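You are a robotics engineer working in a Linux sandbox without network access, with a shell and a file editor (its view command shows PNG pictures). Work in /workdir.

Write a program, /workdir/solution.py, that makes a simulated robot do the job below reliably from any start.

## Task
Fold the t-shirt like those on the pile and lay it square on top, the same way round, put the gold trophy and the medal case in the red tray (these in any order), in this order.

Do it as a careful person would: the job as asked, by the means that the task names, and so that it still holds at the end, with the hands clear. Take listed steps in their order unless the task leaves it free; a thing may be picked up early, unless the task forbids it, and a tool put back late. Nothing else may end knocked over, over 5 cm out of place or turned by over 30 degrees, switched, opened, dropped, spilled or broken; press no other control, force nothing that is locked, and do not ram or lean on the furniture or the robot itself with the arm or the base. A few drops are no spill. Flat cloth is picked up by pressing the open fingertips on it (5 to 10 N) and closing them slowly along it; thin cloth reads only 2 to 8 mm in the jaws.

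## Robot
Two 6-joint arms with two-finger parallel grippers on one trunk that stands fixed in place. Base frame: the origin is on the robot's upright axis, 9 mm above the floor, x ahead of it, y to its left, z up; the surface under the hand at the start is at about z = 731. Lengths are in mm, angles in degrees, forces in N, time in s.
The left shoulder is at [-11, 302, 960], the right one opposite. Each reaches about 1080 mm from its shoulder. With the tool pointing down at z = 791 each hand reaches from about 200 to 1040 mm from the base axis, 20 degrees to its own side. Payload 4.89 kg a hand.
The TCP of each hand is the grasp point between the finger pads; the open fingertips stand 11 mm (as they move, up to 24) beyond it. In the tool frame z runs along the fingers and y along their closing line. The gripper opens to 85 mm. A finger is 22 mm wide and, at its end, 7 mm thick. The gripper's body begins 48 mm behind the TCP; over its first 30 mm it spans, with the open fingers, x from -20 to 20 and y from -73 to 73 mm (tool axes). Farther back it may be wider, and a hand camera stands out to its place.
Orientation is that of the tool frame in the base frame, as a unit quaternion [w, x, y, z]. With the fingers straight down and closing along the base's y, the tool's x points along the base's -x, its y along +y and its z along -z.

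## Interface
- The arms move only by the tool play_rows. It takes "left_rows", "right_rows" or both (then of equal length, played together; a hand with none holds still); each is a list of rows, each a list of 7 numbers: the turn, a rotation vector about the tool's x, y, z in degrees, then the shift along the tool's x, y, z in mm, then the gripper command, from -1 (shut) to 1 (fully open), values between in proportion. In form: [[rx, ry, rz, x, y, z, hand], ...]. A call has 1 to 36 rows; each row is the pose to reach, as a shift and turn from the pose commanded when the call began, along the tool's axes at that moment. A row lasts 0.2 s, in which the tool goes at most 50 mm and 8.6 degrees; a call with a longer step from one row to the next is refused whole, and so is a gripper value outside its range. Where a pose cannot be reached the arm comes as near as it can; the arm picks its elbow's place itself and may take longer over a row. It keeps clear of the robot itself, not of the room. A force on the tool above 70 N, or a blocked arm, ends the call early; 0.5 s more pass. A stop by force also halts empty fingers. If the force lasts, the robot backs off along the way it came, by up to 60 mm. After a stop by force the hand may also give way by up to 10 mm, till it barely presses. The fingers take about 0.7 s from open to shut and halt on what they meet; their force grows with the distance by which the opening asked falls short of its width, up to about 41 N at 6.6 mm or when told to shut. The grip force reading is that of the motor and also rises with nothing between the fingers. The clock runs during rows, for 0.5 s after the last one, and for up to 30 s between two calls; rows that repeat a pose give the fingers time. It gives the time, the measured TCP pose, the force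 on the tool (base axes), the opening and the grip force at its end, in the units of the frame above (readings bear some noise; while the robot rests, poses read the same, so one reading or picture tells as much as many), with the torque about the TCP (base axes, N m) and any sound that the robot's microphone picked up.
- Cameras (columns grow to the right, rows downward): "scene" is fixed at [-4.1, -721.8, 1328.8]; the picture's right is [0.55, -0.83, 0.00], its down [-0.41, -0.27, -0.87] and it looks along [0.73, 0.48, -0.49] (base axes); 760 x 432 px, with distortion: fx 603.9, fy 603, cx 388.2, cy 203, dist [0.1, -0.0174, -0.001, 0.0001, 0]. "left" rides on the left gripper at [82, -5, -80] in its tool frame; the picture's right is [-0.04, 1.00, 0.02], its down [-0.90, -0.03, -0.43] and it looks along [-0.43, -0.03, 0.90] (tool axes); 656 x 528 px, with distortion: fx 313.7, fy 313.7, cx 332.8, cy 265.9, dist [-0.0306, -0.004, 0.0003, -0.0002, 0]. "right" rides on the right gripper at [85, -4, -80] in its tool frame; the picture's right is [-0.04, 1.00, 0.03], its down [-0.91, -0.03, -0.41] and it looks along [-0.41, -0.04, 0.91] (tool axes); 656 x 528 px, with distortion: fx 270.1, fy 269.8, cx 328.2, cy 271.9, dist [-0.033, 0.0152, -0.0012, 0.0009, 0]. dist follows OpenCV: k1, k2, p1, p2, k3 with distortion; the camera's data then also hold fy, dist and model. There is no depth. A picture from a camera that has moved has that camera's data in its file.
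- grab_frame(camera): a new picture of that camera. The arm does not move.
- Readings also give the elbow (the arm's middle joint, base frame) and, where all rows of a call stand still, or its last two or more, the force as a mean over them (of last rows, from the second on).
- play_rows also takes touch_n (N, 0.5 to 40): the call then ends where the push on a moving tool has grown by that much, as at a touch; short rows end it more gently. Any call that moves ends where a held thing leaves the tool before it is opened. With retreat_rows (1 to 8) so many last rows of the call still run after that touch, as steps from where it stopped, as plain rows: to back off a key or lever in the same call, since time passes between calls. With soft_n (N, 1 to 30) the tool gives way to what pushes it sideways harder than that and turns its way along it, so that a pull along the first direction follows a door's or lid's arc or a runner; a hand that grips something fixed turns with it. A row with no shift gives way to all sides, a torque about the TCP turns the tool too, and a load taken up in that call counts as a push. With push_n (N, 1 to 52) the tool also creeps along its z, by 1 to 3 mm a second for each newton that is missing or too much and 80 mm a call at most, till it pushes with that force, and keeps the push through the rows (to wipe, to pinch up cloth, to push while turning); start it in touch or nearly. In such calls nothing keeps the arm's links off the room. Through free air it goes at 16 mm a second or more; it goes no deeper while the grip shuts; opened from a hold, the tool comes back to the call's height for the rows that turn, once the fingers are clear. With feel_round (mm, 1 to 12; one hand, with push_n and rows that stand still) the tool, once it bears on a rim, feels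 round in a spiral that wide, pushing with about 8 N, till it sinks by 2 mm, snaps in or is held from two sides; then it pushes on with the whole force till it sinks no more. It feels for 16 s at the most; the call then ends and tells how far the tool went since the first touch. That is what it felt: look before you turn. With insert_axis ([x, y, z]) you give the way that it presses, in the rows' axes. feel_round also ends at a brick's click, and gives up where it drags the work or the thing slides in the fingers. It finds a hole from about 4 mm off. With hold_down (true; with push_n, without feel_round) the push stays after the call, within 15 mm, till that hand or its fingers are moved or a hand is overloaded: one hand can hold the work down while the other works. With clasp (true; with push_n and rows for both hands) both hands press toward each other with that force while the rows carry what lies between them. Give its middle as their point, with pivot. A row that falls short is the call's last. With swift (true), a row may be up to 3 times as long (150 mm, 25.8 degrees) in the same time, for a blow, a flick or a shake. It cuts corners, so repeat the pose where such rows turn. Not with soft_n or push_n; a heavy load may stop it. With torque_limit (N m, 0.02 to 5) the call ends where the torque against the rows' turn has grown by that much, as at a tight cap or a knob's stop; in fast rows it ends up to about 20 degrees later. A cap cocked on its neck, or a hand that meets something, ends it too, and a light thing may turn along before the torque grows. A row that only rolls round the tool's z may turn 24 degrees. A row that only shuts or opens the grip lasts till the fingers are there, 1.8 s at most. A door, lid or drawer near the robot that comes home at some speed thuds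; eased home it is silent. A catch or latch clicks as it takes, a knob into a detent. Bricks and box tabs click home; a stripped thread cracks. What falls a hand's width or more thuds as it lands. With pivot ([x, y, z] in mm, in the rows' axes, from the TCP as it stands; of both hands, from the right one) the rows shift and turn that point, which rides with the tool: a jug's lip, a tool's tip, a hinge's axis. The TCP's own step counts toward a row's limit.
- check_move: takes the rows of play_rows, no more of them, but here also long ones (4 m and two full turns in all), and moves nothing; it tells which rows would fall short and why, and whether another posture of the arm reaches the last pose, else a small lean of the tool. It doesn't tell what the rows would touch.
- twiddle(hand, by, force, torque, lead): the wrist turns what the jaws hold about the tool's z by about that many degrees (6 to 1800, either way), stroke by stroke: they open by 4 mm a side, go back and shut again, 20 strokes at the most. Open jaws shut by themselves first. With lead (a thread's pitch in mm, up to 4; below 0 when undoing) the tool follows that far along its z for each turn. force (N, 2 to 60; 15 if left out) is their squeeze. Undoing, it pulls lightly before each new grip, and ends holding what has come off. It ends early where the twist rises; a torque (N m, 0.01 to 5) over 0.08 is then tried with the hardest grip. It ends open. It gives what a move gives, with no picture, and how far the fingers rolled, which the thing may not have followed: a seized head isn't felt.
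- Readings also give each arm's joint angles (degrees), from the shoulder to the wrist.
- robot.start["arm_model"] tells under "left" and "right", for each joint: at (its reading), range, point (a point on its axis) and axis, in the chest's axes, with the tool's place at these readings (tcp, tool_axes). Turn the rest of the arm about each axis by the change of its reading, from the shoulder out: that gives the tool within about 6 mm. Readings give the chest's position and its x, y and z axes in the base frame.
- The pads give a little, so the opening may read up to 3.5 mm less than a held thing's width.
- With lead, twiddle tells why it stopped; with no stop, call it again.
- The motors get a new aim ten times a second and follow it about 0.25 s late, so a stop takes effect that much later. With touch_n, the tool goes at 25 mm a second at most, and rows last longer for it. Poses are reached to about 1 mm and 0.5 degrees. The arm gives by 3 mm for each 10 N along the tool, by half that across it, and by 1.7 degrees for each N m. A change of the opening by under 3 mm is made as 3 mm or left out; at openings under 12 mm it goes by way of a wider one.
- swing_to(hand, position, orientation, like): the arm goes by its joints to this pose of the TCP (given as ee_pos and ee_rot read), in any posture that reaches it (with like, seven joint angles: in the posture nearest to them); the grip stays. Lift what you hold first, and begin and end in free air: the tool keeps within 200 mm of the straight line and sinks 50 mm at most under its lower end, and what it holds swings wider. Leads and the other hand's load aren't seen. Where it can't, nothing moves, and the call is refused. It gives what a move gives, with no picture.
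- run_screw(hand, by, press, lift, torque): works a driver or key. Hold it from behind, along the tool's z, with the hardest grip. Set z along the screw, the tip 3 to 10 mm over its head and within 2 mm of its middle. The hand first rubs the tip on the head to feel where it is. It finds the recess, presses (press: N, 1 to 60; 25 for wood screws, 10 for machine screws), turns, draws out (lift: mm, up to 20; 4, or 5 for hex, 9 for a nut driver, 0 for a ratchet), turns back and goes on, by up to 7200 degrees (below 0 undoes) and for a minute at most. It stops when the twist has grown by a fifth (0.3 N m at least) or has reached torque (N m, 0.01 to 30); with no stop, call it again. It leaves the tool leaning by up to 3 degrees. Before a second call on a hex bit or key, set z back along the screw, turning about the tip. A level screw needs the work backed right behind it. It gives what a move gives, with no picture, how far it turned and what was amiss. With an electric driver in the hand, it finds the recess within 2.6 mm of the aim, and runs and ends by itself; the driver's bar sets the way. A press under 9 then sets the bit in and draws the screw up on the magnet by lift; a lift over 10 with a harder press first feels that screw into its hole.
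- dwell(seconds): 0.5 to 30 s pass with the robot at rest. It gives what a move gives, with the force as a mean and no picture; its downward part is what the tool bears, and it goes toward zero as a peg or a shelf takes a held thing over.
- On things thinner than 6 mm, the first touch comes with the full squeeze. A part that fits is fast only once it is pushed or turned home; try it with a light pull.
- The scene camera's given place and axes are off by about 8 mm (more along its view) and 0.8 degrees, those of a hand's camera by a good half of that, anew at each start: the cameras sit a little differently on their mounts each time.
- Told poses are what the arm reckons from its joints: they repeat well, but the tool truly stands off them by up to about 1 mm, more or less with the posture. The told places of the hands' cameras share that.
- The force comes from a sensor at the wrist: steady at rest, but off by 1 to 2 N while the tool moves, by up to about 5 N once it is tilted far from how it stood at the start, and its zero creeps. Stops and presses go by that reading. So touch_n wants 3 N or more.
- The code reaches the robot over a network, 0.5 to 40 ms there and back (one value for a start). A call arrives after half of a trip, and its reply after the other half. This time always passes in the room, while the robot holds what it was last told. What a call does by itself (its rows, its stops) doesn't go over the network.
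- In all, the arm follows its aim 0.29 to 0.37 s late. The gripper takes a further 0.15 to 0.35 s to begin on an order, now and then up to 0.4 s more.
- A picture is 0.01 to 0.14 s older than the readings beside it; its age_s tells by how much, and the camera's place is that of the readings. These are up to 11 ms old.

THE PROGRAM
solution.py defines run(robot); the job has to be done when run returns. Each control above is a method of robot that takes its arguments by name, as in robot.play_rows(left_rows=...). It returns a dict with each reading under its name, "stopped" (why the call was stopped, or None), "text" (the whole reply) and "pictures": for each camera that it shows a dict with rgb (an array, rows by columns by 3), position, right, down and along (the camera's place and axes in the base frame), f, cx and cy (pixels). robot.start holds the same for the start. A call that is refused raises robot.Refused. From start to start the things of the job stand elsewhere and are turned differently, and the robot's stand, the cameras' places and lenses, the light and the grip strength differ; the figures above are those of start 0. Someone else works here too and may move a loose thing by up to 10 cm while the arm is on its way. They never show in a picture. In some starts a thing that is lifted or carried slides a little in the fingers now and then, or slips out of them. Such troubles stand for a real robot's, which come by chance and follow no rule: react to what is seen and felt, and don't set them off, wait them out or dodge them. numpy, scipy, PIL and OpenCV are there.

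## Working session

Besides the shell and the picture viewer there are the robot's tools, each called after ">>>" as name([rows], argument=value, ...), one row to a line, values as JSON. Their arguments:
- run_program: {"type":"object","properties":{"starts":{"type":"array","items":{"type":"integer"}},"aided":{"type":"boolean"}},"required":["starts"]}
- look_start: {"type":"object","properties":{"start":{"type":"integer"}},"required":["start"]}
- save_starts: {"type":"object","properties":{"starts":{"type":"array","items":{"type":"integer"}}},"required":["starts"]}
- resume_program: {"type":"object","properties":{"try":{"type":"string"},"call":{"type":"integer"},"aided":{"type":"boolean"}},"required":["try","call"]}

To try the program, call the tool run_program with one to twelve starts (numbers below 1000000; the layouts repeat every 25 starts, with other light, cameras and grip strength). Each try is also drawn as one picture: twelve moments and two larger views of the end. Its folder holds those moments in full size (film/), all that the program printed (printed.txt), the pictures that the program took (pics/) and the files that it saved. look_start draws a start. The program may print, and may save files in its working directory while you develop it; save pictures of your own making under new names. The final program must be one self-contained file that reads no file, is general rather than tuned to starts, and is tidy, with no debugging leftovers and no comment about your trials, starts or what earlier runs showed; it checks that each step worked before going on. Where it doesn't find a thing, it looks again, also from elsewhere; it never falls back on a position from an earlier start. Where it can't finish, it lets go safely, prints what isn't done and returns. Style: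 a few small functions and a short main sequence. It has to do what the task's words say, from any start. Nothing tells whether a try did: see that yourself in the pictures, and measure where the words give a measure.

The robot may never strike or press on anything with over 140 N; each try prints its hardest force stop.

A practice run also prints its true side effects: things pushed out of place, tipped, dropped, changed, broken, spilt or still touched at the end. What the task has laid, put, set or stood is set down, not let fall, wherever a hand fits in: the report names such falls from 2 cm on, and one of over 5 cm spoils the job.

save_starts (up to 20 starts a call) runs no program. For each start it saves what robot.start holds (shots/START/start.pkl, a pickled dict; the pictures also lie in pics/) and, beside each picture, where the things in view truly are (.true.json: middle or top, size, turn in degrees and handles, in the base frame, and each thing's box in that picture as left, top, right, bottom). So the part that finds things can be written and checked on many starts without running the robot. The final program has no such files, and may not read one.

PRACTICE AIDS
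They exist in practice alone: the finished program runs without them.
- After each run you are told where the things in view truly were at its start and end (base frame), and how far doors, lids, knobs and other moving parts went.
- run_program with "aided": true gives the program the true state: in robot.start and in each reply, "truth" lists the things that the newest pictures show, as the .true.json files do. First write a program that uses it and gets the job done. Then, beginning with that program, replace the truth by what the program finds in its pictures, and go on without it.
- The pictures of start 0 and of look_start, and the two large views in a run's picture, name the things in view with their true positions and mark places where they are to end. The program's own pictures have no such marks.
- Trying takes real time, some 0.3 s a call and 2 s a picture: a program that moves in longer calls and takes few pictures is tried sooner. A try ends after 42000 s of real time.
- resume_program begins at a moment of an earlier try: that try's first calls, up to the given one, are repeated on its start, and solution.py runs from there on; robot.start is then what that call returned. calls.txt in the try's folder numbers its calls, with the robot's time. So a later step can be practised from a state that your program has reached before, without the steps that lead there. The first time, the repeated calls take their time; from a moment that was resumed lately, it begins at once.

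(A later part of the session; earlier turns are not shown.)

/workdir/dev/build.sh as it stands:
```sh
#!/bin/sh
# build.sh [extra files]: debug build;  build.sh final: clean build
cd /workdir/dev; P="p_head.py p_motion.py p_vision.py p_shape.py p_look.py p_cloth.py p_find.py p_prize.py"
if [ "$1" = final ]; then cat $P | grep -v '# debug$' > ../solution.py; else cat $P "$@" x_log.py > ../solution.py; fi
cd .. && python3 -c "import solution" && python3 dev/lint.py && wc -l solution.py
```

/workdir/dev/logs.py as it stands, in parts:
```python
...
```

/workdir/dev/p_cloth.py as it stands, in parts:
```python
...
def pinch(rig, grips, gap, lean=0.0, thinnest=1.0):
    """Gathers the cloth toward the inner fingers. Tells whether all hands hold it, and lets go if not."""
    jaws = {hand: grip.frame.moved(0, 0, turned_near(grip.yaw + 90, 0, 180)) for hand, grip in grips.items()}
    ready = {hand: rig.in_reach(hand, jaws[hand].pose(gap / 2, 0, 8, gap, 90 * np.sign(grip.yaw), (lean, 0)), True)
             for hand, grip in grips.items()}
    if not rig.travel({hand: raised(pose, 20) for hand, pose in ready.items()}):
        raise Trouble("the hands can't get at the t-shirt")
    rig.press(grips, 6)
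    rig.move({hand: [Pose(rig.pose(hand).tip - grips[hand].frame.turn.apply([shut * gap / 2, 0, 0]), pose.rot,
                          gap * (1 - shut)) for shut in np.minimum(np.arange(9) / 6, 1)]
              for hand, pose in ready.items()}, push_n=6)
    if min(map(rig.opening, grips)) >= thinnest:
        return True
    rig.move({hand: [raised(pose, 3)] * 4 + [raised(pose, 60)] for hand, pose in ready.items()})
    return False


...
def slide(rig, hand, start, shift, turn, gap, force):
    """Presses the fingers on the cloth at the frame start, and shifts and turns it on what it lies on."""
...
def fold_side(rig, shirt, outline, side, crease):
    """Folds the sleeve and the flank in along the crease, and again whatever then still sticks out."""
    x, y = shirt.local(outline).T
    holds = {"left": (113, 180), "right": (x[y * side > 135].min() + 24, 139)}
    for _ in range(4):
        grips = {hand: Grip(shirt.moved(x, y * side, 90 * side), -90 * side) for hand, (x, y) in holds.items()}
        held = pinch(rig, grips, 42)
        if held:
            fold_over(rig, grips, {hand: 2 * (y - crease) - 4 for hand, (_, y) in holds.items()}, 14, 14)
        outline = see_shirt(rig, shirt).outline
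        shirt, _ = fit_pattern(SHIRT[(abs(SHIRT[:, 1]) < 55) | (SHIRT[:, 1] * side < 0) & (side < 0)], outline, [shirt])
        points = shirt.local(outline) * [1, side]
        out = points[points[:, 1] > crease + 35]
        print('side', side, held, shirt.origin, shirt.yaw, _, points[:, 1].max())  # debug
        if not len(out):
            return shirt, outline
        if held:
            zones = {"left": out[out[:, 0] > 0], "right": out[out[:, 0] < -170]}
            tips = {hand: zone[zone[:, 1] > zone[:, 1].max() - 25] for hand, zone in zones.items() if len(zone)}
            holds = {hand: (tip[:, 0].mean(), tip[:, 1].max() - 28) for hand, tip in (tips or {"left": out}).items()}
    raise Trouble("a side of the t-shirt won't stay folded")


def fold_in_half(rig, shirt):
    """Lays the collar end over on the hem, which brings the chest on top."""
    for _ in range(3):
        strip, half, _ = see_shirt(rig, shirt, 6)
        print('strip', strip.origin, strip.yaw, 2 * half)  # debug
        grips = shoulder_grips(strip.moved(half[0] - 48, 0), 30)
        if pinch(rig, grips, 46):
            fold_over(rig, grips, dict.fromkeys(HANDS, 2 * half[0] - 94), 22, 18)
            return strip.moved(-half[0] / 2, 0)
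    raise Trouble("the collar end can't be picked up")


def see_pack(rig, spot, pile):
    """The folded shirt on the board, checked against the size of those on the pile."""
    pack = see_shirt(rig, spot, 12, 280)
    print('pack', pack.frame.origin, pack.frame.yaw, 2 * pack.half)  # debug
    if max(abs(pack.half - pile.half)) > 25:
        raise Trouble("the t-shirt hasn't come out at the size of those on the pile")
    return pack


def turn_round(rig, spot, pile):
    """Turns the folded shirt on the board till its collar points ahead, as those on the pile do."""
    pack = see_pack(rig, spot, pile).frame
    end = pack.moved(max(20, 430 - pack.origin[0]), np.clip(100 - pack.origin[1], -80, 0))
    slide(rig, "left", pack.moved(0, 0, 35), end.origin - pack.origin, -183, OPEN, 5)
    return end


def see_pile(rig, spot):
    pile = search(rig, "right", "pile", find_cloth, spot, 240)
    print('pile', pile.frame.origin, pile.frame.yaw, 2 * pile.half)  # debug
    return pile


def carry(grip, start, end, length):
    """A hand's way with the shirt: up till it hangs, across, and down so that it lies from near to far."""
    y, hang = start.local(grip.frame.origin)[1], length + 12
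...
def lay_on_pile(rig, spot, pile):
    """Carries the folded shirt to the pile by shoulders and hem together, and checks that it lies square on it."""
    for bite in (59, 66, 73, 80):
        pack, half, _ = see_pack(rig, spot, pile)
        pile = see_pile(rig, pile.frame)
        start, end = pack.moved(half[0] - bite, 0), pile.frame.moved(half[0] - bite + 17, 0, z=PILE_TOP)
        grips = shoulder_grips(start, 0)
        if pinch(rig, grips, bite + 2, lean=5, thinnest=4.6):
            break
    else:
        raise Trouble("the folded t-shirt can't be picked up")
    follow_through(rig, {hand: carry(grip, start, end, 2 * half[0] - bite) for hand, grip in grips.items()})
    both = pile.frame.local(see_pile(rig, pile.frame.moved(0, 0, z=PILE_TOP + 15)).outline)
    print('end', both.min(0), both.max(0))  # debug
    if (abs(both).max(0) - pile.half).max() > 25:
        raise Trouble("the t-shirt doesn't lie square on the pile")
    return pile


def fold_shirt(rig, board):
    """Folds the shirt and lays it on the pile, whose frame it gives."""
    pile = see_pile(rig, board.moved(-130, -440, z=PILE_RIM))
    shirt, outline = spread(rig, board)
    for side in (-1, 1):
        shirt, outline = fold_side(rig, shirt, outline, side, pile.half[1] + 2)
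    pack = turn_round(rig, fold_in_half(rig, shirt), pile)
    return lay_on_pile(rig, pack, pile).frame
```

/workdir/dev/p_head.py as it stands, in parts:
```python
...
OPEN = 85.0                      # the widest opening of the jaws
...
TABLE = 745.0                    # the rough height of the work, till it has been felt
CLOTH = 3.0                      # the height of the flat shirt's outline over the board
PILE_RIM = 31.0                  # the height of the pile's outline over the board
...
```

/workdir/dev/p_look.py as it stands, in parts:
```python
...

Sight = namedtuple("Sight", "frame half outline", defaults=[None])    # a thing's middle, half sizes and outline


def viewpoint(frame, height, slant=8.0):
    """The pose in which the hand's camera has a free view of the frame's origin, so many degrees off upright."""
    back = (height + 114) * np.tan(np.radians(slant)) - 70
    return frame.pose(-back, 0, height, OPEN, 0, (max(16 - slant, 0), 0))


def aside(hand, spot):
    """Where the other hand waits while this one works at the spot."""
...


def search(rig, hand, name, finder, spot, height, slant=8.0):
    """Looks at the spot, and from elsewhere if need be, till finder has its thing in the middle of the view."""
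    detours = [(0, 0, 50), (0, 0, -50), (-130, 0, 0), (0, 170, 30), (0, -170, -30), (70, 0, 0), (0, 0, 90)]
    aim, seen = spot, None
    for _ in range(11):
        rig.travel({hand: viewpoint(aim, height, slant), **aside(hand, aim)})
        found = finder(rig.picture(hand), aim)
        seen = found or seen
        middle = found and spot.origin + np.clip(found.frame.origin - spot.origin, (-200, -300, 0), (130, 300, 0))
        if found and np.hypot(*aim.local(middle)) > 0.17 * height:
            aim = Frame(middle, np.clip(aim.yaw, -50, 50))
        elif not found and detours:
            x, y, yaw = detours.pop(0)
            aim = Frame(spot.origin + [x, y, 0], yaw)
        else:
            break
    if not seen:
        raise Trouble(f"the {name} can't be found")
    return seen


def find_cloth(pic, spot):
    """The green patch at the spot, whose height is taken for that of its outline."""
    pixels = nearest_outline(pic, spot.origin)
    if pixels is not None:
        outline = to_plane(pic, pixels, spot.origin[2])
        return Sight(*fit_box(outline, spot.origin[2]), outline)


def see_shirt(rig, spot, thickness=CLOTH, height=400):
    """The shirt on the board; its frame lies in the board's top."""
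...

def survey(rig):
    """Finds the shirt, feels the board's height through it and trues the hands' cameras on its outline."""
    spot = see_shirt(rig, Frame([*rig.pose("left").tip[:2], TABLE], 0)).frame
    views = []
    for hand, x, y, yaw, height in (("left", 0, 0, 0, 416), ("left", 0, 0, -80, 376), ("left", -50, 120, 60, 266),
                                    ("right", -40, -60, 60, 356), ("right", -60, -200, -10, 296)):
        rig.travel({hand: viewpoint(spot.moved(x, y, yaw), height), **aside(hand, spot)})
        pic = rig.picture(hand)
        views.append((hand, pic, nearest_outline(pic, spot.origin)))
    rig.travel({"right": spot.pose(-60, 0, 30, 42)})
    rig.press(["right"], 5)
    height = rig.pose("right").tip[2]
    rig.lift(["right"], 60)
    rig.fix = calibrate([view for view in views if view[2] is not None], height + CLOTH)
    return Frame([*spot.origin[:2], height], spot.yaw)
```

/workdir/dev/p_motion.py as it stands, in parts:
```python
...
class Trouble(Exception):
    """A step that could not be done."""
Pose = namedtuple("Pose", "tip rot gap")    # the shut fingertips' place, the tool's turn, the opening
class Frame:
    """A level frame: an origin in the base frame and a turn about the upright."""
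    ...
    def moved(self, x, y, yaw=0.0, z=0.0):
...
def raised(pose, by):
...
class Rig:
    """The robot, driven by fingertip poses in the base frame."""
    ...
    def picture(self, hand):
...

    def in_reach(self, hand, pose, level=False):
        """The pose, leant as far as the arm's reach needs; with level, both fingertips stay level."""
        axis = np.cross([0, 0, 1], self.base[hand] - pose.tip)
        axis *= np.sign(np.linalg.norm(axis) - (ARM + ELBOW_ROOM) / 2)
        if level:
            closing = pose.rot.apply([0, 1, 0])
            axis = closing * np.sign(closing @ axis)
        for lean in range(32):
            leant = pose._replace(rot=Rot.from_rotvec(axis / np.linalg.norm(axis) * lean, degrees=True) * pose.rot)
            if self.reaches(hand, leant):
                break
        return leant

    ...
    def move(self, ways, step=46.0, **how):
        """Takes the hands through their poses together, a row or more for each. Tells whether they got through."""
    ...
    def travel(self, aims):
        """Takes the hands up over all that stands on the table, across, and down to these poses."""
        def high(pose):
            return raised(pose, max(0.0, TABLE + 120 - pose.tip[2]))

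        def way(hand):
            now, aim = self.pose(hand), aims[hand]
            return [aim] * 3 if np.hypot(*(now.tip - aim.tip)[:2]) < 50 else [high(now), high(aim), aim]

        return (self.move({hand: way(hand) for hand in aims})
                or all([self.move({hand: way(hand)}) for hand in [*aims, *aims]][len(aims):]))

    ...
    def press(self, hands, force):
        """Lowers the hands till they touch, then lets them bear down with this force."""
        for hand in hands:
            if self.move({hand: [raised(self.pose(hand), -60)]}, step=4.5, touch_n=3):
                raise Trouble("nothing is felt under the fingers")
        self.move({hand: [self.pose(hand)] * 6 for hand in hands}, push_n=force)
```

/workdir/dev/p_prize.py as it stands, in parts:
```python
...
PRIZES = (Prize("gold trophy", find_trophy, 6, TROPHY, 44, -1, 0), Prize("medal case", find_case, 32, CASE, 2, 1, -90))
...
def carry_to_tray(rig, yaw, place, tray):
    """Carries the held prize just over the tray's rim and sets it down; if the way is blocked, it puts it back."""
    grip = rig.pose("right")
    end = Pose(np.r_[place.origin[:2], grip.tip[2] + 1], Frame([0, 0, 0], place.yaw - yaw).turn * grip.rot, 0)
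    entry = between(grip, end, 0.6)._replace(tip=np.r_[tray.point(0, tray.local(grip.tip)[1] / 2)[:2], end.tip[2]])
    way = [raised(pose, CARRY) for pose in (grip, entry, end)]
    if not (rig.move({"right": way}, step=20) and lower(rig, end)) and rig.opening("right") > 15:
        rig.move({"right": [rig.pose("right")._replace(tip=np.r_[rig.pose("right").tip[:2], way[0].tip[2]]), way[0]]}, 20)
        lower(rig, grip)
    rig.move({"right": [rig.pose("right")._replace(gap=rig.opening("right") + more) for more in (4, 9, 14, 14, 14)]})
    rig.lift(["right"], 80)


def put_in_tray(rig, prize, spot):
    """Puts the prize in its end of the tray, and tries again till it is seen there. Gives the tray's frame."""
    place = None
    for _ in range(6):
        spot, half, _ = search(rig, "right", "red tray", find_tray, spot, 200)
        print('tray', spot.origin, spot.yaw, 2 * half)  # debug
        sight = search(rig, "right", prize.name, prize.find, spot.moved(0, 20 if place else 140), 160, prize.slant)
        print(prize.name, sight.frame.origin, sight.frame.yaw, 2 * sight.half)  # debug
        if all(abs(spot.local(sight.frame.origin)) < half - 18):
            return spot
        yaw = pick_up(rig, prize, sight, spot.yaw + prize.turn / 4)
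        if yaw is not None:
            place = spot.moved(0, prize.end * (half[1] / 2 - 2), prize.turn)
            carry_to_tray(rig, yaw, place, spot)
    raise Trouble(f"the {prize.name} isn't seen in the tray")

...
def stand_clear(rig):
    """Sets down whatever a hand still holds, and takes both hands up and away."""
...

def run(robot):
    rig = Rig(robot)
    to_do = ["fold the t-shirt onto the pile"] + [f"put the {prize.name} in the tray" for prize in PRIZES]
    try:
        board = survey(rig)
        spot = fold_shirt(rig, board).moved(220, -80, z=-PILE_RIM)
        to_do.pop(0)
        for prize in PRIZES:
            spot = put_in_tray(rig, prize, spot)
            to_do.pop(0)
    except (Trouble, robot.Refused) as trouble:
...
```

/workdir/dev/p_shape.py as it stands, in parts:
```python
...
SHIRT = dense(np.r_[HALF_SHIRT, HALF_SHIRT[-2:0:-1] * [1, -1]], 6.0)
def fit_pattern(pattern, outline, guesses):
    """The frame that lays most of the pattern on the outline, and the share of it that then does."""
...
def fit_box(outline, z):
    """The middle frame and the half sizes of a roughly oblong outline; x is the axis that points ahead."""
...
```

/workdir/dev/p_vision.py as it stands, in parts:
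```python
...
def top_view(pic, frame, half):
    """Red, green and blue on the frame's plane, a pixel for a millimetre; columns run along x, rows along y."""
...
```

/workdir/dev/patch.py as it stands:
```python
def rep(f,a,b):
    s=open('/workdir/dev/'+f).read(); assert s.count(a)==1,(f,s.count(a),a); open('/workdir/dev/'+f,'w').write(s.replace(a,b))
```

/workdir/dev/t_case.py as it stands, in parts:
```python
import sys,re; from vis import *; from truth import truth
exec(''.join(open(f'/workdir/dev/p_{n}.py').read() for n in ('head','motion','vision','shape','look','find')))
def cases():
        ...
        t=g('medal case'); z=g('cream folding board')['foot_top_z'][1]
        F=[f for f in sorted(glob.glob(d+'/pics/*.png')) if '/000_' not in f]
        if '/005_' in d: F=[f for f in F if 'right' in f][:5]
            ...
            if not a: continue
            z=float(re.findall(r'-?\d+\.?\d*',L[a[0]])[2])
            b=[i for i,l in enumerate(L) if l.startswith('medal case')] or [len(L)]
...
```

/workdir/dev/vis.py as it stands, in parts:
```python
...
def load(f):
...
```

View /workdir/v/m.jpg

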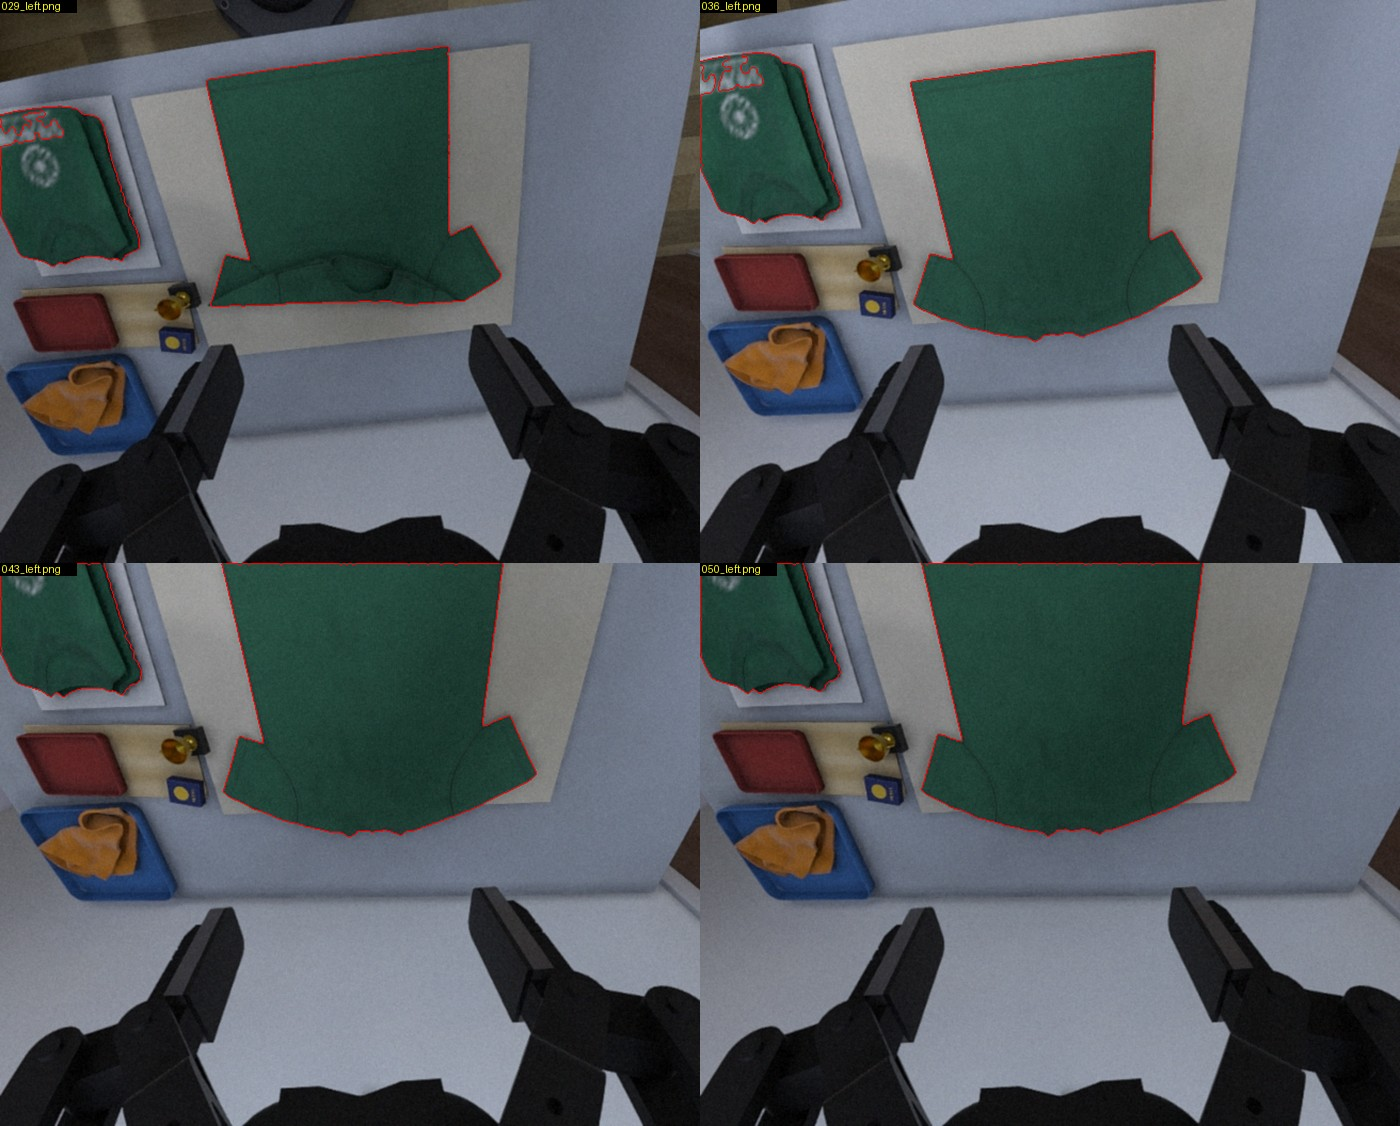

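```bash
cd /workdir/dev && for r in 012 015 016 017 018; do python3 logs.py $r '^spread' | tr -d '\n' | sed 's/==/\n/g' | sed -E 's/#[0-9]+ [^|]*//g; s/spread //g' | grep '|.*\[' | cut -c1-230 | sed "s/^/$r/"; echo; done | grep -v '^$' | sort -k2 -n
```

```text
012 1 [575 193 754] 2 0.63 [107 257] 79|[574 196 754] 2 0.97 [212 66] 7
012 2 [697 244 753] 5 0.63 [223 52] 78|[695 247 753] 6 0.95 [207 77] 9|   |   |Stopped, as the t-shirt hasn't come out at the size of those on the pile. Not done: fold the t-shirt onto the pile; put the gold trophy in the tray; put t
015 2 [696 243 753] 5 0.64 [223 52] 78|[695 248 753] 6 0.94 [212 66] 8
012 3 [522 85 739] -3 0.84 [112 257] 94|[522 88 739] -2 1 [218 41] 4
012 6 [627 130 748] 5 0.63 [107 257] 25|[626 133 748] 6 0.93 [210 19] 9
012 9 [458 140 745] 0 0.83 [-226 167] 101|[457 142 745] -1 1 [-227 144] 4|   |   |   |   
015 9 [458 141 745] -1 0.83 [-226 167] 102|[458 142 745] -1 0.99 [8 169] 3|   |   
012 10 [536 71 737] -4 0.80 [-227 -164] 37|[476 43 737] -10 0.82 [-227 -164] 35|   |   |Stopped, as the t-shirt hasn't come out at the size of those on the pile. Not done: fold the t-shirt onto the pile; put the gold trophy in the tr
012 13 [698 35 742] -5 0.70 [222 -51] 94|[717 29 742] -5 0.84 [223 52] 9
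012 17 [602 15 744] -9 0.82 [109 -258] 105|[601 14 744] -9 0.99 [22 -205] 4|   
015 18 [537 129 754] 4 0.79 [-226 167] 107|[536 129 754] 4 0.98 [218 41] 2
015 20 [586 -27 739] -10 0.80 [-227 -164] 98|[576 -31 739] -11 0.99 [220 -45] 4
016 21 [637 89 750] -7 0.87 [-224 -167] 75|[637 90 750] -7 0.99 [220 -45] 3
015 23 [648 147 754] 8 0.80 [-224 -167] 108|[648 148 754] 8 1 [220 -45] 3|Stopped, as the t-shirt doesn't lie square on the pile. Not done: fold the t-shirt onto the pile; put the gold trophy in the tray; put the medal case in the tr
016 23 [648 147 755] 8 0.81 [-224 -167] 108|[647 148 755] 8 1 [220 -45] 3
018 26 [576 192 754] 2 0.64 [107 257] 78|[575 194 754] 2 0.96 [212 66] 7
018 27 [698 242 754] 5 0.65 [223 52] 78|[696 246 754] 6 0.99 [212 66] 7
018 28 [522 86 740] -3 0.84 [112 257] 94|[523 86 740] -3 1 [218 41] 3
018 31 [626 129 748] 5 0.64 [107 257] 23|[624 132 748] 6 0.93 [211 25] 11
018 34 [461 138 744] -1 0.83 [-226 167] 100|[459 141 744] -1 0.99 [218 41] 2|   |   
018 38 [700 34 742] -6 0.70 [222 -51] 94|[756 16 742] -5 0.89 [223 52] 14|[757 16 742] -5 0.65 [-227 156] 75|[756 16 742] -5 0.64 [-227 162] 78|   |   |   |   |   |Stopped, as the hands can't get at the t-shirt. Not done: fold the t-
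018 42 [600 16 743] -9 0.80 [109 -258] 104|[602 8 743] -10 0.98 [22 -199] 4
018 43 [535 127 754] 4 0.79 [-226 167] 108|[534 128 754] 4 0.99 [220 -45] 2
018 45 [587 -27 740] -10 0.80 [-227 -164] 98|[587 -26 740] -10 0.98 [220 -45] 3
018 46 [638 89 750] -7 0.87 [-224 -167] 75|[637 88 750] -7 1 [220 -45] 3
017 48 [647 146 755] 8 0.82 [-224 -167] 108|[647 146 755] 8 0.99 [220 -45] 3|   |   |   |   |   |   |   |   |   |   |   |   |   |   |   |   |   |   |Stopped, as the medal case isn't seen in the tray. Not done: put the medal case in t
018 73 [647 146 755] 8 0.81 [-224 -167] 110|[648 147 755] 8 0.97 [220 -45] 4
```

```bash
cd /workdir/dev && python3 - <<'E'
import glob,json,numpy as np
for h in ('left','right'):
    v=np.array([[ (p:=json.load(open(f)))['f'],p['cy'],np.degrees(np.arctan(p['cy']/p['f'])-np.arccos(-p['along'][2]))] for f in glob.glob(f'/workdir/runs/*/pics/000_{h}.json')])
    print(h,v.min(0).round(1),v.max(0).round(1))
from patch import rep
rep('p_motion.py','''    def in_reach(self, hand, pose, level=False):
        """The pose, leant as far as the arm's reach needs; with level, both fingertips stay level."""
''','''    def in_reach(self, hand, pose, pivot=None, level=False):
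        """The pose, leant about its tip or a pivot as far as reach needs; with level, the fingertips stay level."""
        pivot = pose.tip if pivot is None else pivot
''')
rep('p_motion.py','''            leant = pose._replace(rot=Rot.from_rotvec(axis / np.linalg.norm(axis) * lean, degrees=True) * pose.rot)
''','''            turn = Rot.from_rotvec(axis / np.linalg.norm(axis) * lean, degrees=True)
            leant = Pose(pivot + turn.apply(pose.tip - pivot), turn * pose.rot, pose.gap)
''')
rep('p_cloth.py','''    ready = {hand: rig.in_reach(hand, jaws[hand].pose(gap / 2, 0, 8, gap, 90 * np.sign(grip.yaw), (lean, 0)), True)
             for hand, grip in grips.items()}''','''    ready = {hand: rig.in_reach(hand, jaws[hand].pose(gap / 2, 0, 8, gap, 90 * np.sign(grip.yaw), (lean, 0)),
                                level=True) for hand, grip in grips.items()}''')
rep('p_look.py','''def viewpoint(frame, height, slant=8.0):
    """The pose in which the hand's camera has a free view of the frame's origin, so many degrees off upright."""
    back = (height + 114) * np.tan(np.radians(slant)) - 70
    return frame.pose(-back, 0, height, OPEN, 0, (max(16 - slant, 0), 0))


''','')
rep('p_look.py','''def search(''','''def look(rig, hand, spot, height, slant=8.0):
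    """A picture in which the hand's camera has a free view of the spot, so many degrees off upright."""
    back = (height + 114) * np.tan(np.radians(slant)) - 70
    pose = spot.pose(-back, 0, height, OPEN, 0, (max(16 - slant, 0), 0))
    rig.travel({hand: rig.in_reach(hand, pose, spot.origin), **aside(hand, spot)})
    return rig.picture(hand)


def search(''')
rep('p_look.py','''        rig.travel({hand: viewpoint(aim, height, slant), **aside(hand, aim)})
        found = finder(rig.picture(hand), aim)''','''        found = finder(look(rig, hand, aim, height, slant), aim)''')
rep('p_look.py','''        rig.travel({hand: viewpoint(spot.moved(x, y, yaw), height), **aside(hand, spot)})
        pic = rig.picture(hand)''','''        pic = look(rig, hand, spot.moved(x, y, yaw), height)''')
rep('p_look.py','> 0.17 * height','> 40')
E
grep -n "viewpoint" p_*.py; python3 logs.py 018 'tray|case|trophy|glance' | sed -E 's/gold |medal //g; s/\[[0-9]+ [0-9]+\]\|/|/g' | cut -c1-330 | grep ==; grep -c grab ../runs/018*/log.txt
```

```text
left [254.4 251.8  10.9] [357.  279.8  22.8]
right [238.8 248.2   8. ] [331.  279.8  24.3]
== 26 tray [702 -341 754] -1 |trophy [751 -151 754] 8 |glance [-1 1]|tray [702 -341 754] -1 |trophy [703 -372 754] -1 |tray [702 -342 754] -1 |case [662 -182 754] 5 |glance [-6 -55]|tray [702 -341 754] -1 |case [664 -233 754] 7 |glance |glance |tray [702 -341 754] -1 |case [703 -304 754] 81 [60 47]
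== 27 tray [837 -278 754] 4 |trophy [900 -107 754] 40 |glance |tray [837 -278 754] 4 |trophy [840 -308 754] 4 |tray [837 -278 754] 4 |case [807 -118 754] 74 |glance |tray [837 -278 754] 4 |case [838 -247 754] 94 [60 47]
== 28 tray [642 -452 740] -1 |trophy [659 -322 740] 176 |glance [-2 0]|tray [642 -452 740] -1 |trophy [643 -485 740] -1 |tray [642 -452 740] -1 |case [734 -262 740] -123 |glance |tray [642 -452 740] -1 |case [647 -415 740] 89 [60 47]
== 31 tray [705 -440 748] 1 |trophy [703 -302 748] 118 |glance [-29 -6]|tray [705 -440 748] 1 |trophy [685 -280 748] 118 |glance |tray [705 -440 748] 1 |trophy [706 -474 748] 1 |tray [705 -440 748] 0.97 |case [759 -247 748] -129 |glance |tray [705 -440 748] 1 |case [707 -404 748] 91 [58 46]
== 34 
== 38 
== 42 tray [612 -494 743] -11 |trophy [632 -373 743] -5 |glance |tray [612 -494 743] -12 |trophy [606 -524 743] -12 |tray [613 -494 743] -11 |case [685 -317 743] -67 |glance [-2 1]|tray [613 -494 743] -11 |case [623 -454 743] 79 [52 41]
== 43 tray [662 -409 754] 0.18 |trophy [662 -291 754] 27 |glance [-4 -1]|tray [662 -408 754] 0.06 |trophy [662 -441 754] 0.06 |tray [662 -409 754] 0.23 |case [623 -239 754] 4 |glance |tray [662 -409 754] 0.24 |case [665 -369 754] 90 [52 41]
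== 45 tray [556 -568 740] -21 |trophy [590 -462 740] 114 |glance [-3 1]|tray [556 -569 740] -21 |trophy [546 -599 740] -21 |tray [556 -569 740] -21 |case [613 -389 740] -107 |glance [2 -1]|tray [556 -569 740] -21 |case [576 -530 740] 71 [52 41]
== 46 tray [689 -444 750] -5 |trophy [708 -323 750] 109 |glance [-1 0]|tray [688 -444 750] -5 |trophy [686 -476 750] -5 |tray [689 -444 750] -5 |case [684 -261 750] -97 |glance [-9 0]|tray [689 -444 750] -5 |case [696 -404 750] 85 [52 41]
== 69 tray [632 -519 744] -18 |trophy [657 -321 744] 66 |glance [-4 0]|tray [631 -519 744] -18 |trophy [622 -552 744] -18 |tray [631 -519 744] -18 |case [733 -390 744] -6 |glance [-1 -1]|tray [631 -519 744] -18 |case [649 -477 744] 72 [52 41]
== 73 tray [763 -362 755] 7 |trophy [732 -238 755] 40 |glance |tray [763 -362 755] 7 |trophy [769 -394 755] 10 |tray [762 -361 755] 7 |case [771 -169 755] -99 |glance [2 -2]|tray [763 -362 755] 7 |case [761 -318 755] 99 [54 43]
../runs/018_start26/log.txt:34
../runs/018_start27/log.txt:32
../runs/018_start28/log.txt:30
../runs/018_start31/log.txt:34
../runs/018_start34/log.txt:30
../runs/018_start38/log.txt:13
../runs/018_start42/log.txt:29
../runs/018_start43/log.txt:29
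../runs/018_start45/log.txt:29
../runs/018_start46/log.txt:30
../runs/018_start69/log.txt:29
../runs/018_start73/log.txt:31
```

```bash
cd /workdir/dev && python3 - <<'E'
from patch import rep
rep('p_look.py','max(16 - slant, 0)','max(19 - slant, 0)')
rep('p_prize.py','< half - 18','< half - 12')
rep('p_cloth.py','bite + 17, 0','bite + 15, 0')
E
./build.sh; sed -n 26,30p ../runs/018_start38/calls.txt | cut -c1-150; grep -n "arm_model" e*.py x_*.py | head
```

```text
unused set()
long lines [732, 791, 793, 794, 795]
799 solution.py
26 41.5 s play_rows
27 44.6 s play_rows
28 48.5 s play_rows
29 48.5 s grab_frame
30 52.6 s play_rows
```

>>> resume_program(try="018_start38", call=28)

```text
start 38: the program ran to its end; ended at 279 s after 114 calls; force stops 0; side effects: none; picture: runs/019_start38/film.png
truly, at the start (base frame, mm): green t-shirt middle [694.0, 35.0, 746.0], its own corners (two of the hem, then the upper outer ends) [[456.0, -109.0, 743.0], [490.0, 222.0, 743.0], [848.0, 265.0, 745.0], [770.0, -219.0, 760.0]], the middle of its top edge [753.0, 45.0, 756.0], 88% lying open; gold trophy middle [751.0, -261.0, 774.0], turned 85.0 degrees; prize tray top [752.0, -485.0, 746.0], turned 80.0 degrees; medal case middle [830.0, -310.0, 751.0], turned 161.0 degrees; folded green t-shirt middle [546.0, -377.0, 772.0], turned -97.0 degrees; folded green t-shirt middle [556.0, -376.0, 751.0], turned -100.0 degrees; white shirt board middle [552.0, -373.0, 738.0], turned -98.0 degrees; cream folding board middle [697.0, 33.0, 738.0], turned -96.0 degrees; small prize board middle [765.0, -416.0, 739.0], turned -100.0 degrees; red tray middle [752.0, -485.0, 753.0], turned 80.0 degrees
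truly, at the end (base frame, mm): green t-shirt middle [540.0, -372.0, 797.0], its own corners (two of the hem, then the upper outer ends) [[654.0, -347.0, 795.0], [640.0, -417.0, 798.0], [534.0, -425.0, 792.0], [533.0, -357.0, 788.0]], the middle of its top edge [645.0, -387.0, 790.0], 27% lying open; gold trophy middle [750.0, -519.0, 778.0], turned 169.0 degrees; prize tray top [752.0, -485.0, 746.0], turned 80.0 degrees; medal case middle [761.0, -451.0, 755.0], turned 170.0 degrees; folded green t-shirt middle [546.0, -377.0, 772.0], turned -97.0 degrees; folded green t-shirt middle [557.0, -376.0, 751.0], turned -100.0 degrees; white shirt board middle [552.0, -373.0, 738.0], turned -98.0 degrees; red tray middle [752.0, -485.0, 753.0], turned 80.0 degrees; small prize board middle [765.0, -416.0, 739.0], turned -100.0 degrees
```

```bash
cd /workdir/dev && python3 logs.py 019_start38; python3 stages.py 5 340 'spread|side|strip|pack|end' 019_start38
```

```text
== 38 pile [547 -375 773] -7 [220 179]|spread [756 16 742] -5 0.89 [223 52] 14|spread [755 17 742] -5 0.90 [223 52] 12|
   #31 left hand: row 5 (row 5: the arm would meet the other arm; short by 3.0 mm and 0.0 degrees)
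   |side -1 True [753 13 742] -5 0.87 94|side 1 True [751 28 742] -13 0.68 84|strip [745 9 742] -8 [439 184]|pack [632 28 742] -7 [220 186]|pack [653 26 742] -6 [221 189]|pile [547 -375 773] -7 [220 179]|pile [555 -372 798] -9 [225 190]|end [-105 -94] [118 105]|tray [755 -484 742] -10 [103 150]|gold trophy [755 -261 742] 86 [54 40]|glance [2 -2]|tray [755 -484 742] -10 [102 149]|gold trophy [753 -519 742] -10 [54 40]|tray [755 -484 742] -10 [102 150]|medal case [832 -309 742] 72 [54 43]|glance [4 0]|tray [755 -484 742] -10 [102 150]|medal case [766 -450 742] 80 [58 46]
8
```

View /workdir/v/m.jpg

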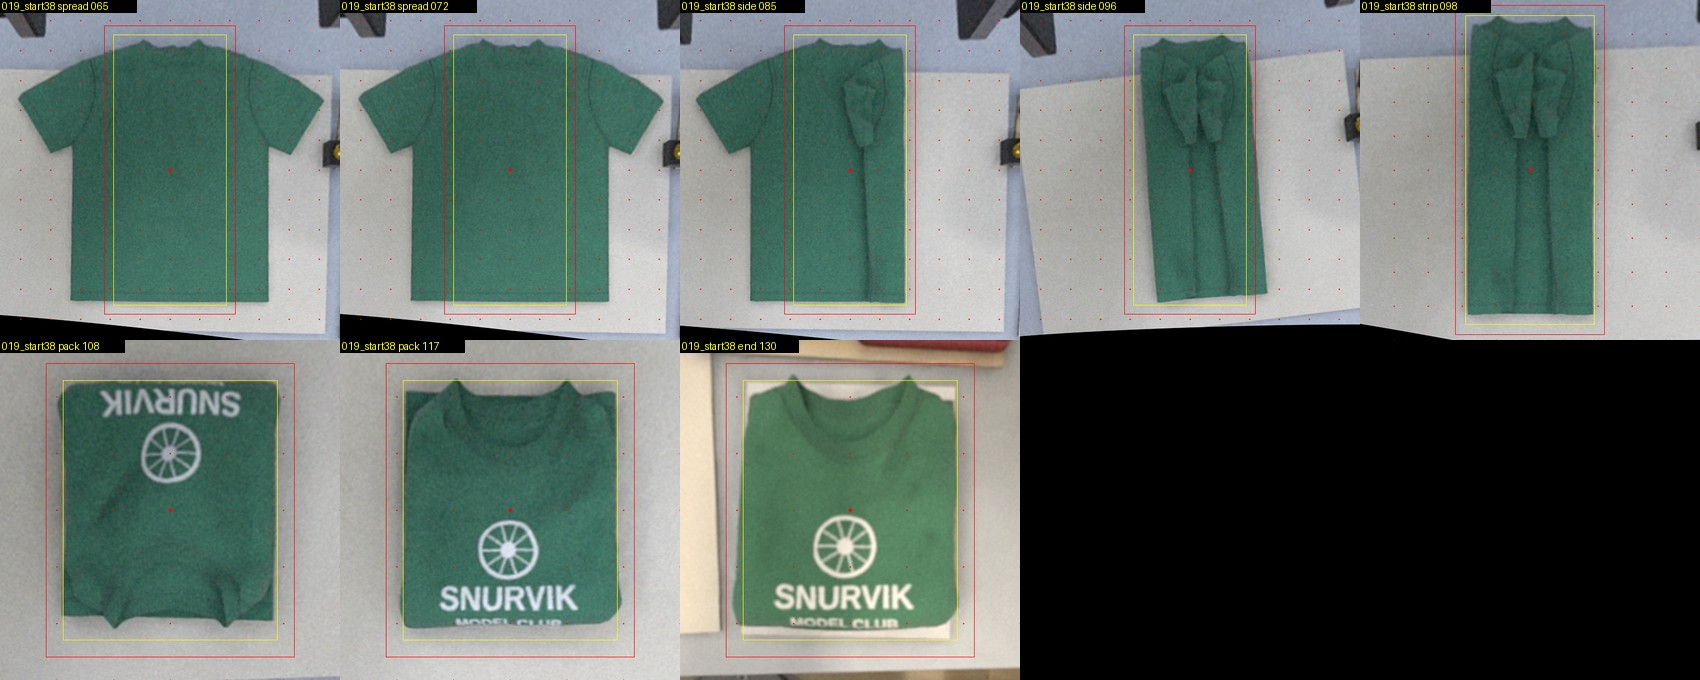

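```bash
cd /workdir/dev && python3 - <<'E'
from patch import rep
rep('p_cloth.py','''        shirt, _ = fit_pattern(SHIRT[(abs(SHIRT[:, 1]) < 55) | (SHIRT[:, 1] * side < 0) & (side < 0)], outline, [shirt])''',
'''        shirt, _ = fit_pattern(np.maximum(SHIRT[SHIRT[:, 1] * side < 55], (-np.inf, -crease)), outline, [shirt])''')
E
grep -E '^#(2[89]|3[0-6]) ' ../runs/019_start38/log.txt | cut -c1-150; echo; grep -E '^#(3[2-9]|40) ' ../runs/018_start34/log.txt | cut -c1-150
```

```text
#28 t=95.7/76 l[ 712.4   43.4 1165.3] F-0.5 o85.0 r[ 519.5 -399.9 1028.9] F-0.1 o85.0
#29 grab_frame left
#30 t=99.2/79 l[ 838.7 -193.1  792. ] F1.3 o42.3 r[ 540.2 -124.1  795. ] F-0.2 o42.3
#31 t=100.8/82 touch_n=3 l[ 838.8 -192.8  773.3] F0.0 o42.3 !! left hand out of reach, approached as far as the arm can: row 5 (row 5: the arm would m
#32 t=103.2/91 touch_n=3 r[ 541.1 -124.1  766.1] F1.1 o42.3 !! stopped in row 9 (right hand): the force on the tool changed by as much as was asked; t
#33 t=105.0/108 push_n=6 l[ 842.4 -193.6  768.4] F5.7 o42.7 r[ 541.2 -123.5  765.3] F5.9 o42.3
#34 t=108.1/151 push_n=6 l[ 844.8 -173.2  770.2] F7.6 o3.8 r[ 543.3 -103.3  767.5] F6.6 o3.5
#35 t=113.3/243 l[871.1  46.8 853.3] F-1.9 o21.7 r[552.4  32.5 855.4] F0.5 o22.0
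#36 t=116.5/246 l[ 712.8   42.1 1166.8] F-0.1 o85.0 r[ 519.9 -399.2 1030.8] F-0.2 o85.0

#32 t=57.3/327 push_n=6 l[570.7 -43.2 770.5] F6.1 o3.2 r[254.    4.2 770. ] F6.1 o2.8
#33 t=62.1/425 l[573.  177.5 859.1] F0.3 o22.0 r[254.2 140.5 859. ] F-3.2 o22.4
#34 t=66.0/428 l[ 461.2  141.9 1171.7] F-0.5 o84.8 r[ 521.4 -398.6 1031.1] F0.0 o85.2
#35 grab_frame left
#36 t=70.9/432 l[572.2 335.6 889.7] F-0.1 o42.0 r[260.  290.4 892.3] F0.1 o41.2 !! right hand out of reach, approached as far as the arm can: row 18 (
#37 t=72.4/433 l[572.2 335.5 886.9] F0.1 o70.8 !! left hand out of reach, approached as far as the arm can: row 1 (row 1: the arm would meet the other
#38 t=74.0/435 r[254.9 296.8 796.6] F0.7 o42.4
#39 t=75.5/436 l[572.1 335.6 796.7] F-0.4 o42.0
#40 t=76.7/436 r[256.  297.  796.3] F0.8 o42.4
```

```bash
cd /workdir/dev && python3 - <<'E'
from patch import rep
rep('p_motion.py','''        def high(pose):
            return raised(pose, max(0.0, TABLE + 120 - pose.tip[2]))

        def way(hand):
            now, aim = self.pose(hand), aims[hand]
            return [aim] * 3 if np.hypot(*(now.tip - aim.tip)[:2]) < 50 else [high(now), high(aim), aim]
''','''        def way(hand):
            now, aim = self.pose(hand), aims[hand]
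            if np.hypot(*(now.tip - aim.tip)[:2]) < 50:
                return [aim] * 3
            return [raised(pose, max(0, TABLE + CRUISE[hand] - pose.tip[2])) for pose in (now, aim)] + [aim]
''')
rep('p_head.py','''CLOTH = 3.0 ''','''CRUISE = {"left": 160, "right": 120}    # how high the hands travel over it; the right arm passes under the left
CLOTH = 3.0 ''')
rep('p_motion.py','''        """Lowers the hands till they touch, then lets them bear down with this force."""
        for hand in hands:''','''        """Lowers the hands till they touch, the right one first, then lets them bear down with this force."""
        for hand in sorted(hands, reverse=True):''')
rep('p_look.py','''Sight = namedtuple("Sight", "frame half outline", defaults=[None])    # a thing's middle, half sizes and outline''',
'''Sight = namedtuple("Sight", "frame half")                        # a thing's middle and half sizes
Cloth = namedtuple("Cloth", "frame half outline print_ahead")    # also whether its print lies on the far half''')
rep('p_look.py','''        return Sight(*fit_box(outline, spot.origin[2]), outline)''','''        frame, half = fit_box(outline, spot.origin[2])
        near, far = np.array_split(top_view(pic, frame, 65)[0], 2, axis=1)
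        return Cloth(frame, half, outline, far.std() > near.std())''')
s=open('p_cloth.py').read()
a=s.index('def see_pack'); b=s.index('def see_pile')
s=s[:a]+'''def turn_round(rig, spot, pile):
    """Checks the folded shirt's size, and turns it on the board till it lies the same way round as the pile."""
    for _ in range(3):
        pack = see_shirt(rig, spot, 12, 280)
        print('pack', pack.frame.origin, pack.frame.yaw, 2 * pack.half)  # debug
        if max(abs(pack.half - pile.half)) > 25:
            raise Trouble("the t-shirt hasn't come out at the size of those on the pile")
        if pack.print_ahead == pile.print_ahead:
            return pack.frame, pack.half
        middle = pack.frame.origin
        spot = pack.frame.moved(max(20, 430 - middle[0]), np.clip(100 - middle[1], -80, 0))
        slide(rig, "left", pack.frame.moved(0, 0, 35), spot.origin - middle, -183, OPEN, 5)
    raise Trouble("the folded t-shirt won't turn round")


'''+s[b:]
open('p_cloth.py','w').write(s)
rep('p_cloth.py','pack, half, _ = see_pack(rig, spot, pile)','spot, half = turn_round(rig, spot, pile)')
rep('p_cloth.py','start, end = pack.moved(half[0] - bite, 0)','start, end = spot.moved(half[0] - bite, 0)')
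rep('p_cloth.py','strip, half, _ = see_shirt(rig, shirt, 6)','strip, half, *_ = see_shirt(rig, shirt, 6)')
rep('p_cloth.py','''def fold_shirt(rig, board):
    """Folds the shirt and lays it on the pile, whose frame it gives."""
''','''def fold_shirt(rig):
    """Folds the shirt and lays it on the pile, whose frame it gives."""
    board = survey(rig)
''')
rep('p_cloth.py','''    pack = turn_round(rig, fold_in_half(rig, shirt), pile)
    return lay_on_pile(rig, pack, pile).frame''','''    pack = fold_in_half(rig, shirt)
    return lay_on_pile(rig, pack, pile).frame''')
rep('p_prize.py','spot, half, _ = search','spot, half = search')
rep('p_prize.py','''        rig.move({"right": [rig.pose("right")._replace(tip=np.r_[rig.pose("right").tip[:2], way[0].tip[2]]), way[0]]}, 20)
''','''        stop = rig.pose("right")
        rig.move({"right": [raised(stop, way[0].tip[2] - stop.tip[2]), way[0]]}, step=20)
''')
s=open('p_prize.py').read()
s=s[:s.index('def run(robot)')]+'''def attempt(rig, step, *details):
    """Gives what the step gives; if it can't be done, says why, lets go and gives None."""
    try:
        return step(rig, *details)
    except (Trouble, rig.robot.Refused) as trouble:
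        print(f"Stopped, as {trouble}.")
        stand_clear(rig)


def run(robot):
    rig = Rig(robot)
    pile = attempt(rig, fold_shirt)
    if not pile:
        print("Not done: the t-shirt doesn't lie folded on the pile.")
    for prize in PRIZES:
        if not (pile and attempt(rig, put_in_tray, prize, pile.moved(220, -80, z=-PILE_RIM))):
            print(f"Not done: the {prize.name} isn't in the tray.")
    stand_clear(rig)
'''
open('p_prize.py','w').write(s)
E
./build.sh; python3 - <<'E'
import sys,re; sys.path.insert(0,'/workdir/dev'); from vis import *
exec(''.join(open(f'/workdir/dev/p_{n}.py').read() for n in ('head','motion','vision','shape','look','find')))
for d in sorted(glob.glob('/workdir/runs/01[789]*')):
    L=open(d+'/log.txt').read().split('\n'); F=[f for f in sorted(glob.glob(d+'/pics/*.png')) if '/000_' not in f]
    for k,l in enumerate(L):
        if l.startswith(('pile','pack')):
            v=[float(x) for x in re.findall(r'-?\d+\.?\d*',l[l.index('['):])]; p=load(F[sum('grab_frame' in x for x in L[:k])-1])
            o=find_cloth(p,Frame(v[:3],0)); near, far = np.array_split(top_view(p, o.frame, 65)[0], 2, axis=1)
            print(l[:4],round(float(far.std()/near.std()),2),end=' | ')
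    print()
E
```

```text
unused set()
long lines [799, 801, 802, 803]
807 solution.py
pile 0.07 | pack 10.3 | pack 0.09 | pile 0.07 | pile 0.06 | 
pile 0.07 | pack 11.25 | pack 0.08 | pile 0.07 | pile 0.08 | 
pile 0.11 | pack 9.47 | pack 0.08 | pile 0.1 | pack 0.07 | pile 0.11 | pile 0.09 | 
pile 0.14 | pack 9.15 | pack 0.08 | pile 0.14 | pile 0.15 | 
pile 0.12 | pack 6.81 | pack 0.07 | pile 0.12 | pile 0.11 | 
pile 0.12 | pack 8.78 | pack 0.08 | pile 0.13 | pile 0.11 | 
pile 0.13 | pack 8.49 | pack 0.08 | pile 0.12 | pile 0.09 | 
pile 0.06 | pack 10.85 | pack 0.07 | pile 0.07 | pile 0.05 | 
pile 0.06 | pack 9.71 | pack 0.08 | pile 0.06 | pile 0.07 | 
pile 0.11 | pack 10.09 | pack 0.1 | pile 0.12 | pile 0.11 | 
pile 0.1 | pack 9.87 | pack 0.09 | pile 0.1 | pile 0.1 | 
pile 0.11 | pack 7.44 | pack 0.08 | pile 0.11 | pile 0.1 | 
pile 0.06 | pack 10.51 | pack 0.1 | pile 0.07 | pile 0.07 | 
pile 0.11 | 
pile 0.07 | pack 9.58 | pack 0.08 | pile 0.09 | pile 0.07 | 
pile 0.07 | pack 7.55 | pack 0.08 | pile 0.07 | pile 0.07 | 
pile 0.08 | pack 7.08 | pack 0.11 | pile 0.08 | pile 0.07 | 
pile 0.08 | pack 6.63 | pack 0.08 | pile 0.09 | pile 0.08 | 
pile 0.07 | pack 7.99 | pack 0.09 | pile 0.07 | pile 0.08 | 
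pile 0.08 | pack 8.07 | pack 0.09 | pile 0.08 | pile 0.1 | 
pile 0.11 | pack 7.59 | pack 0.1 | pile 0.11 | pile 0.1 | 
```

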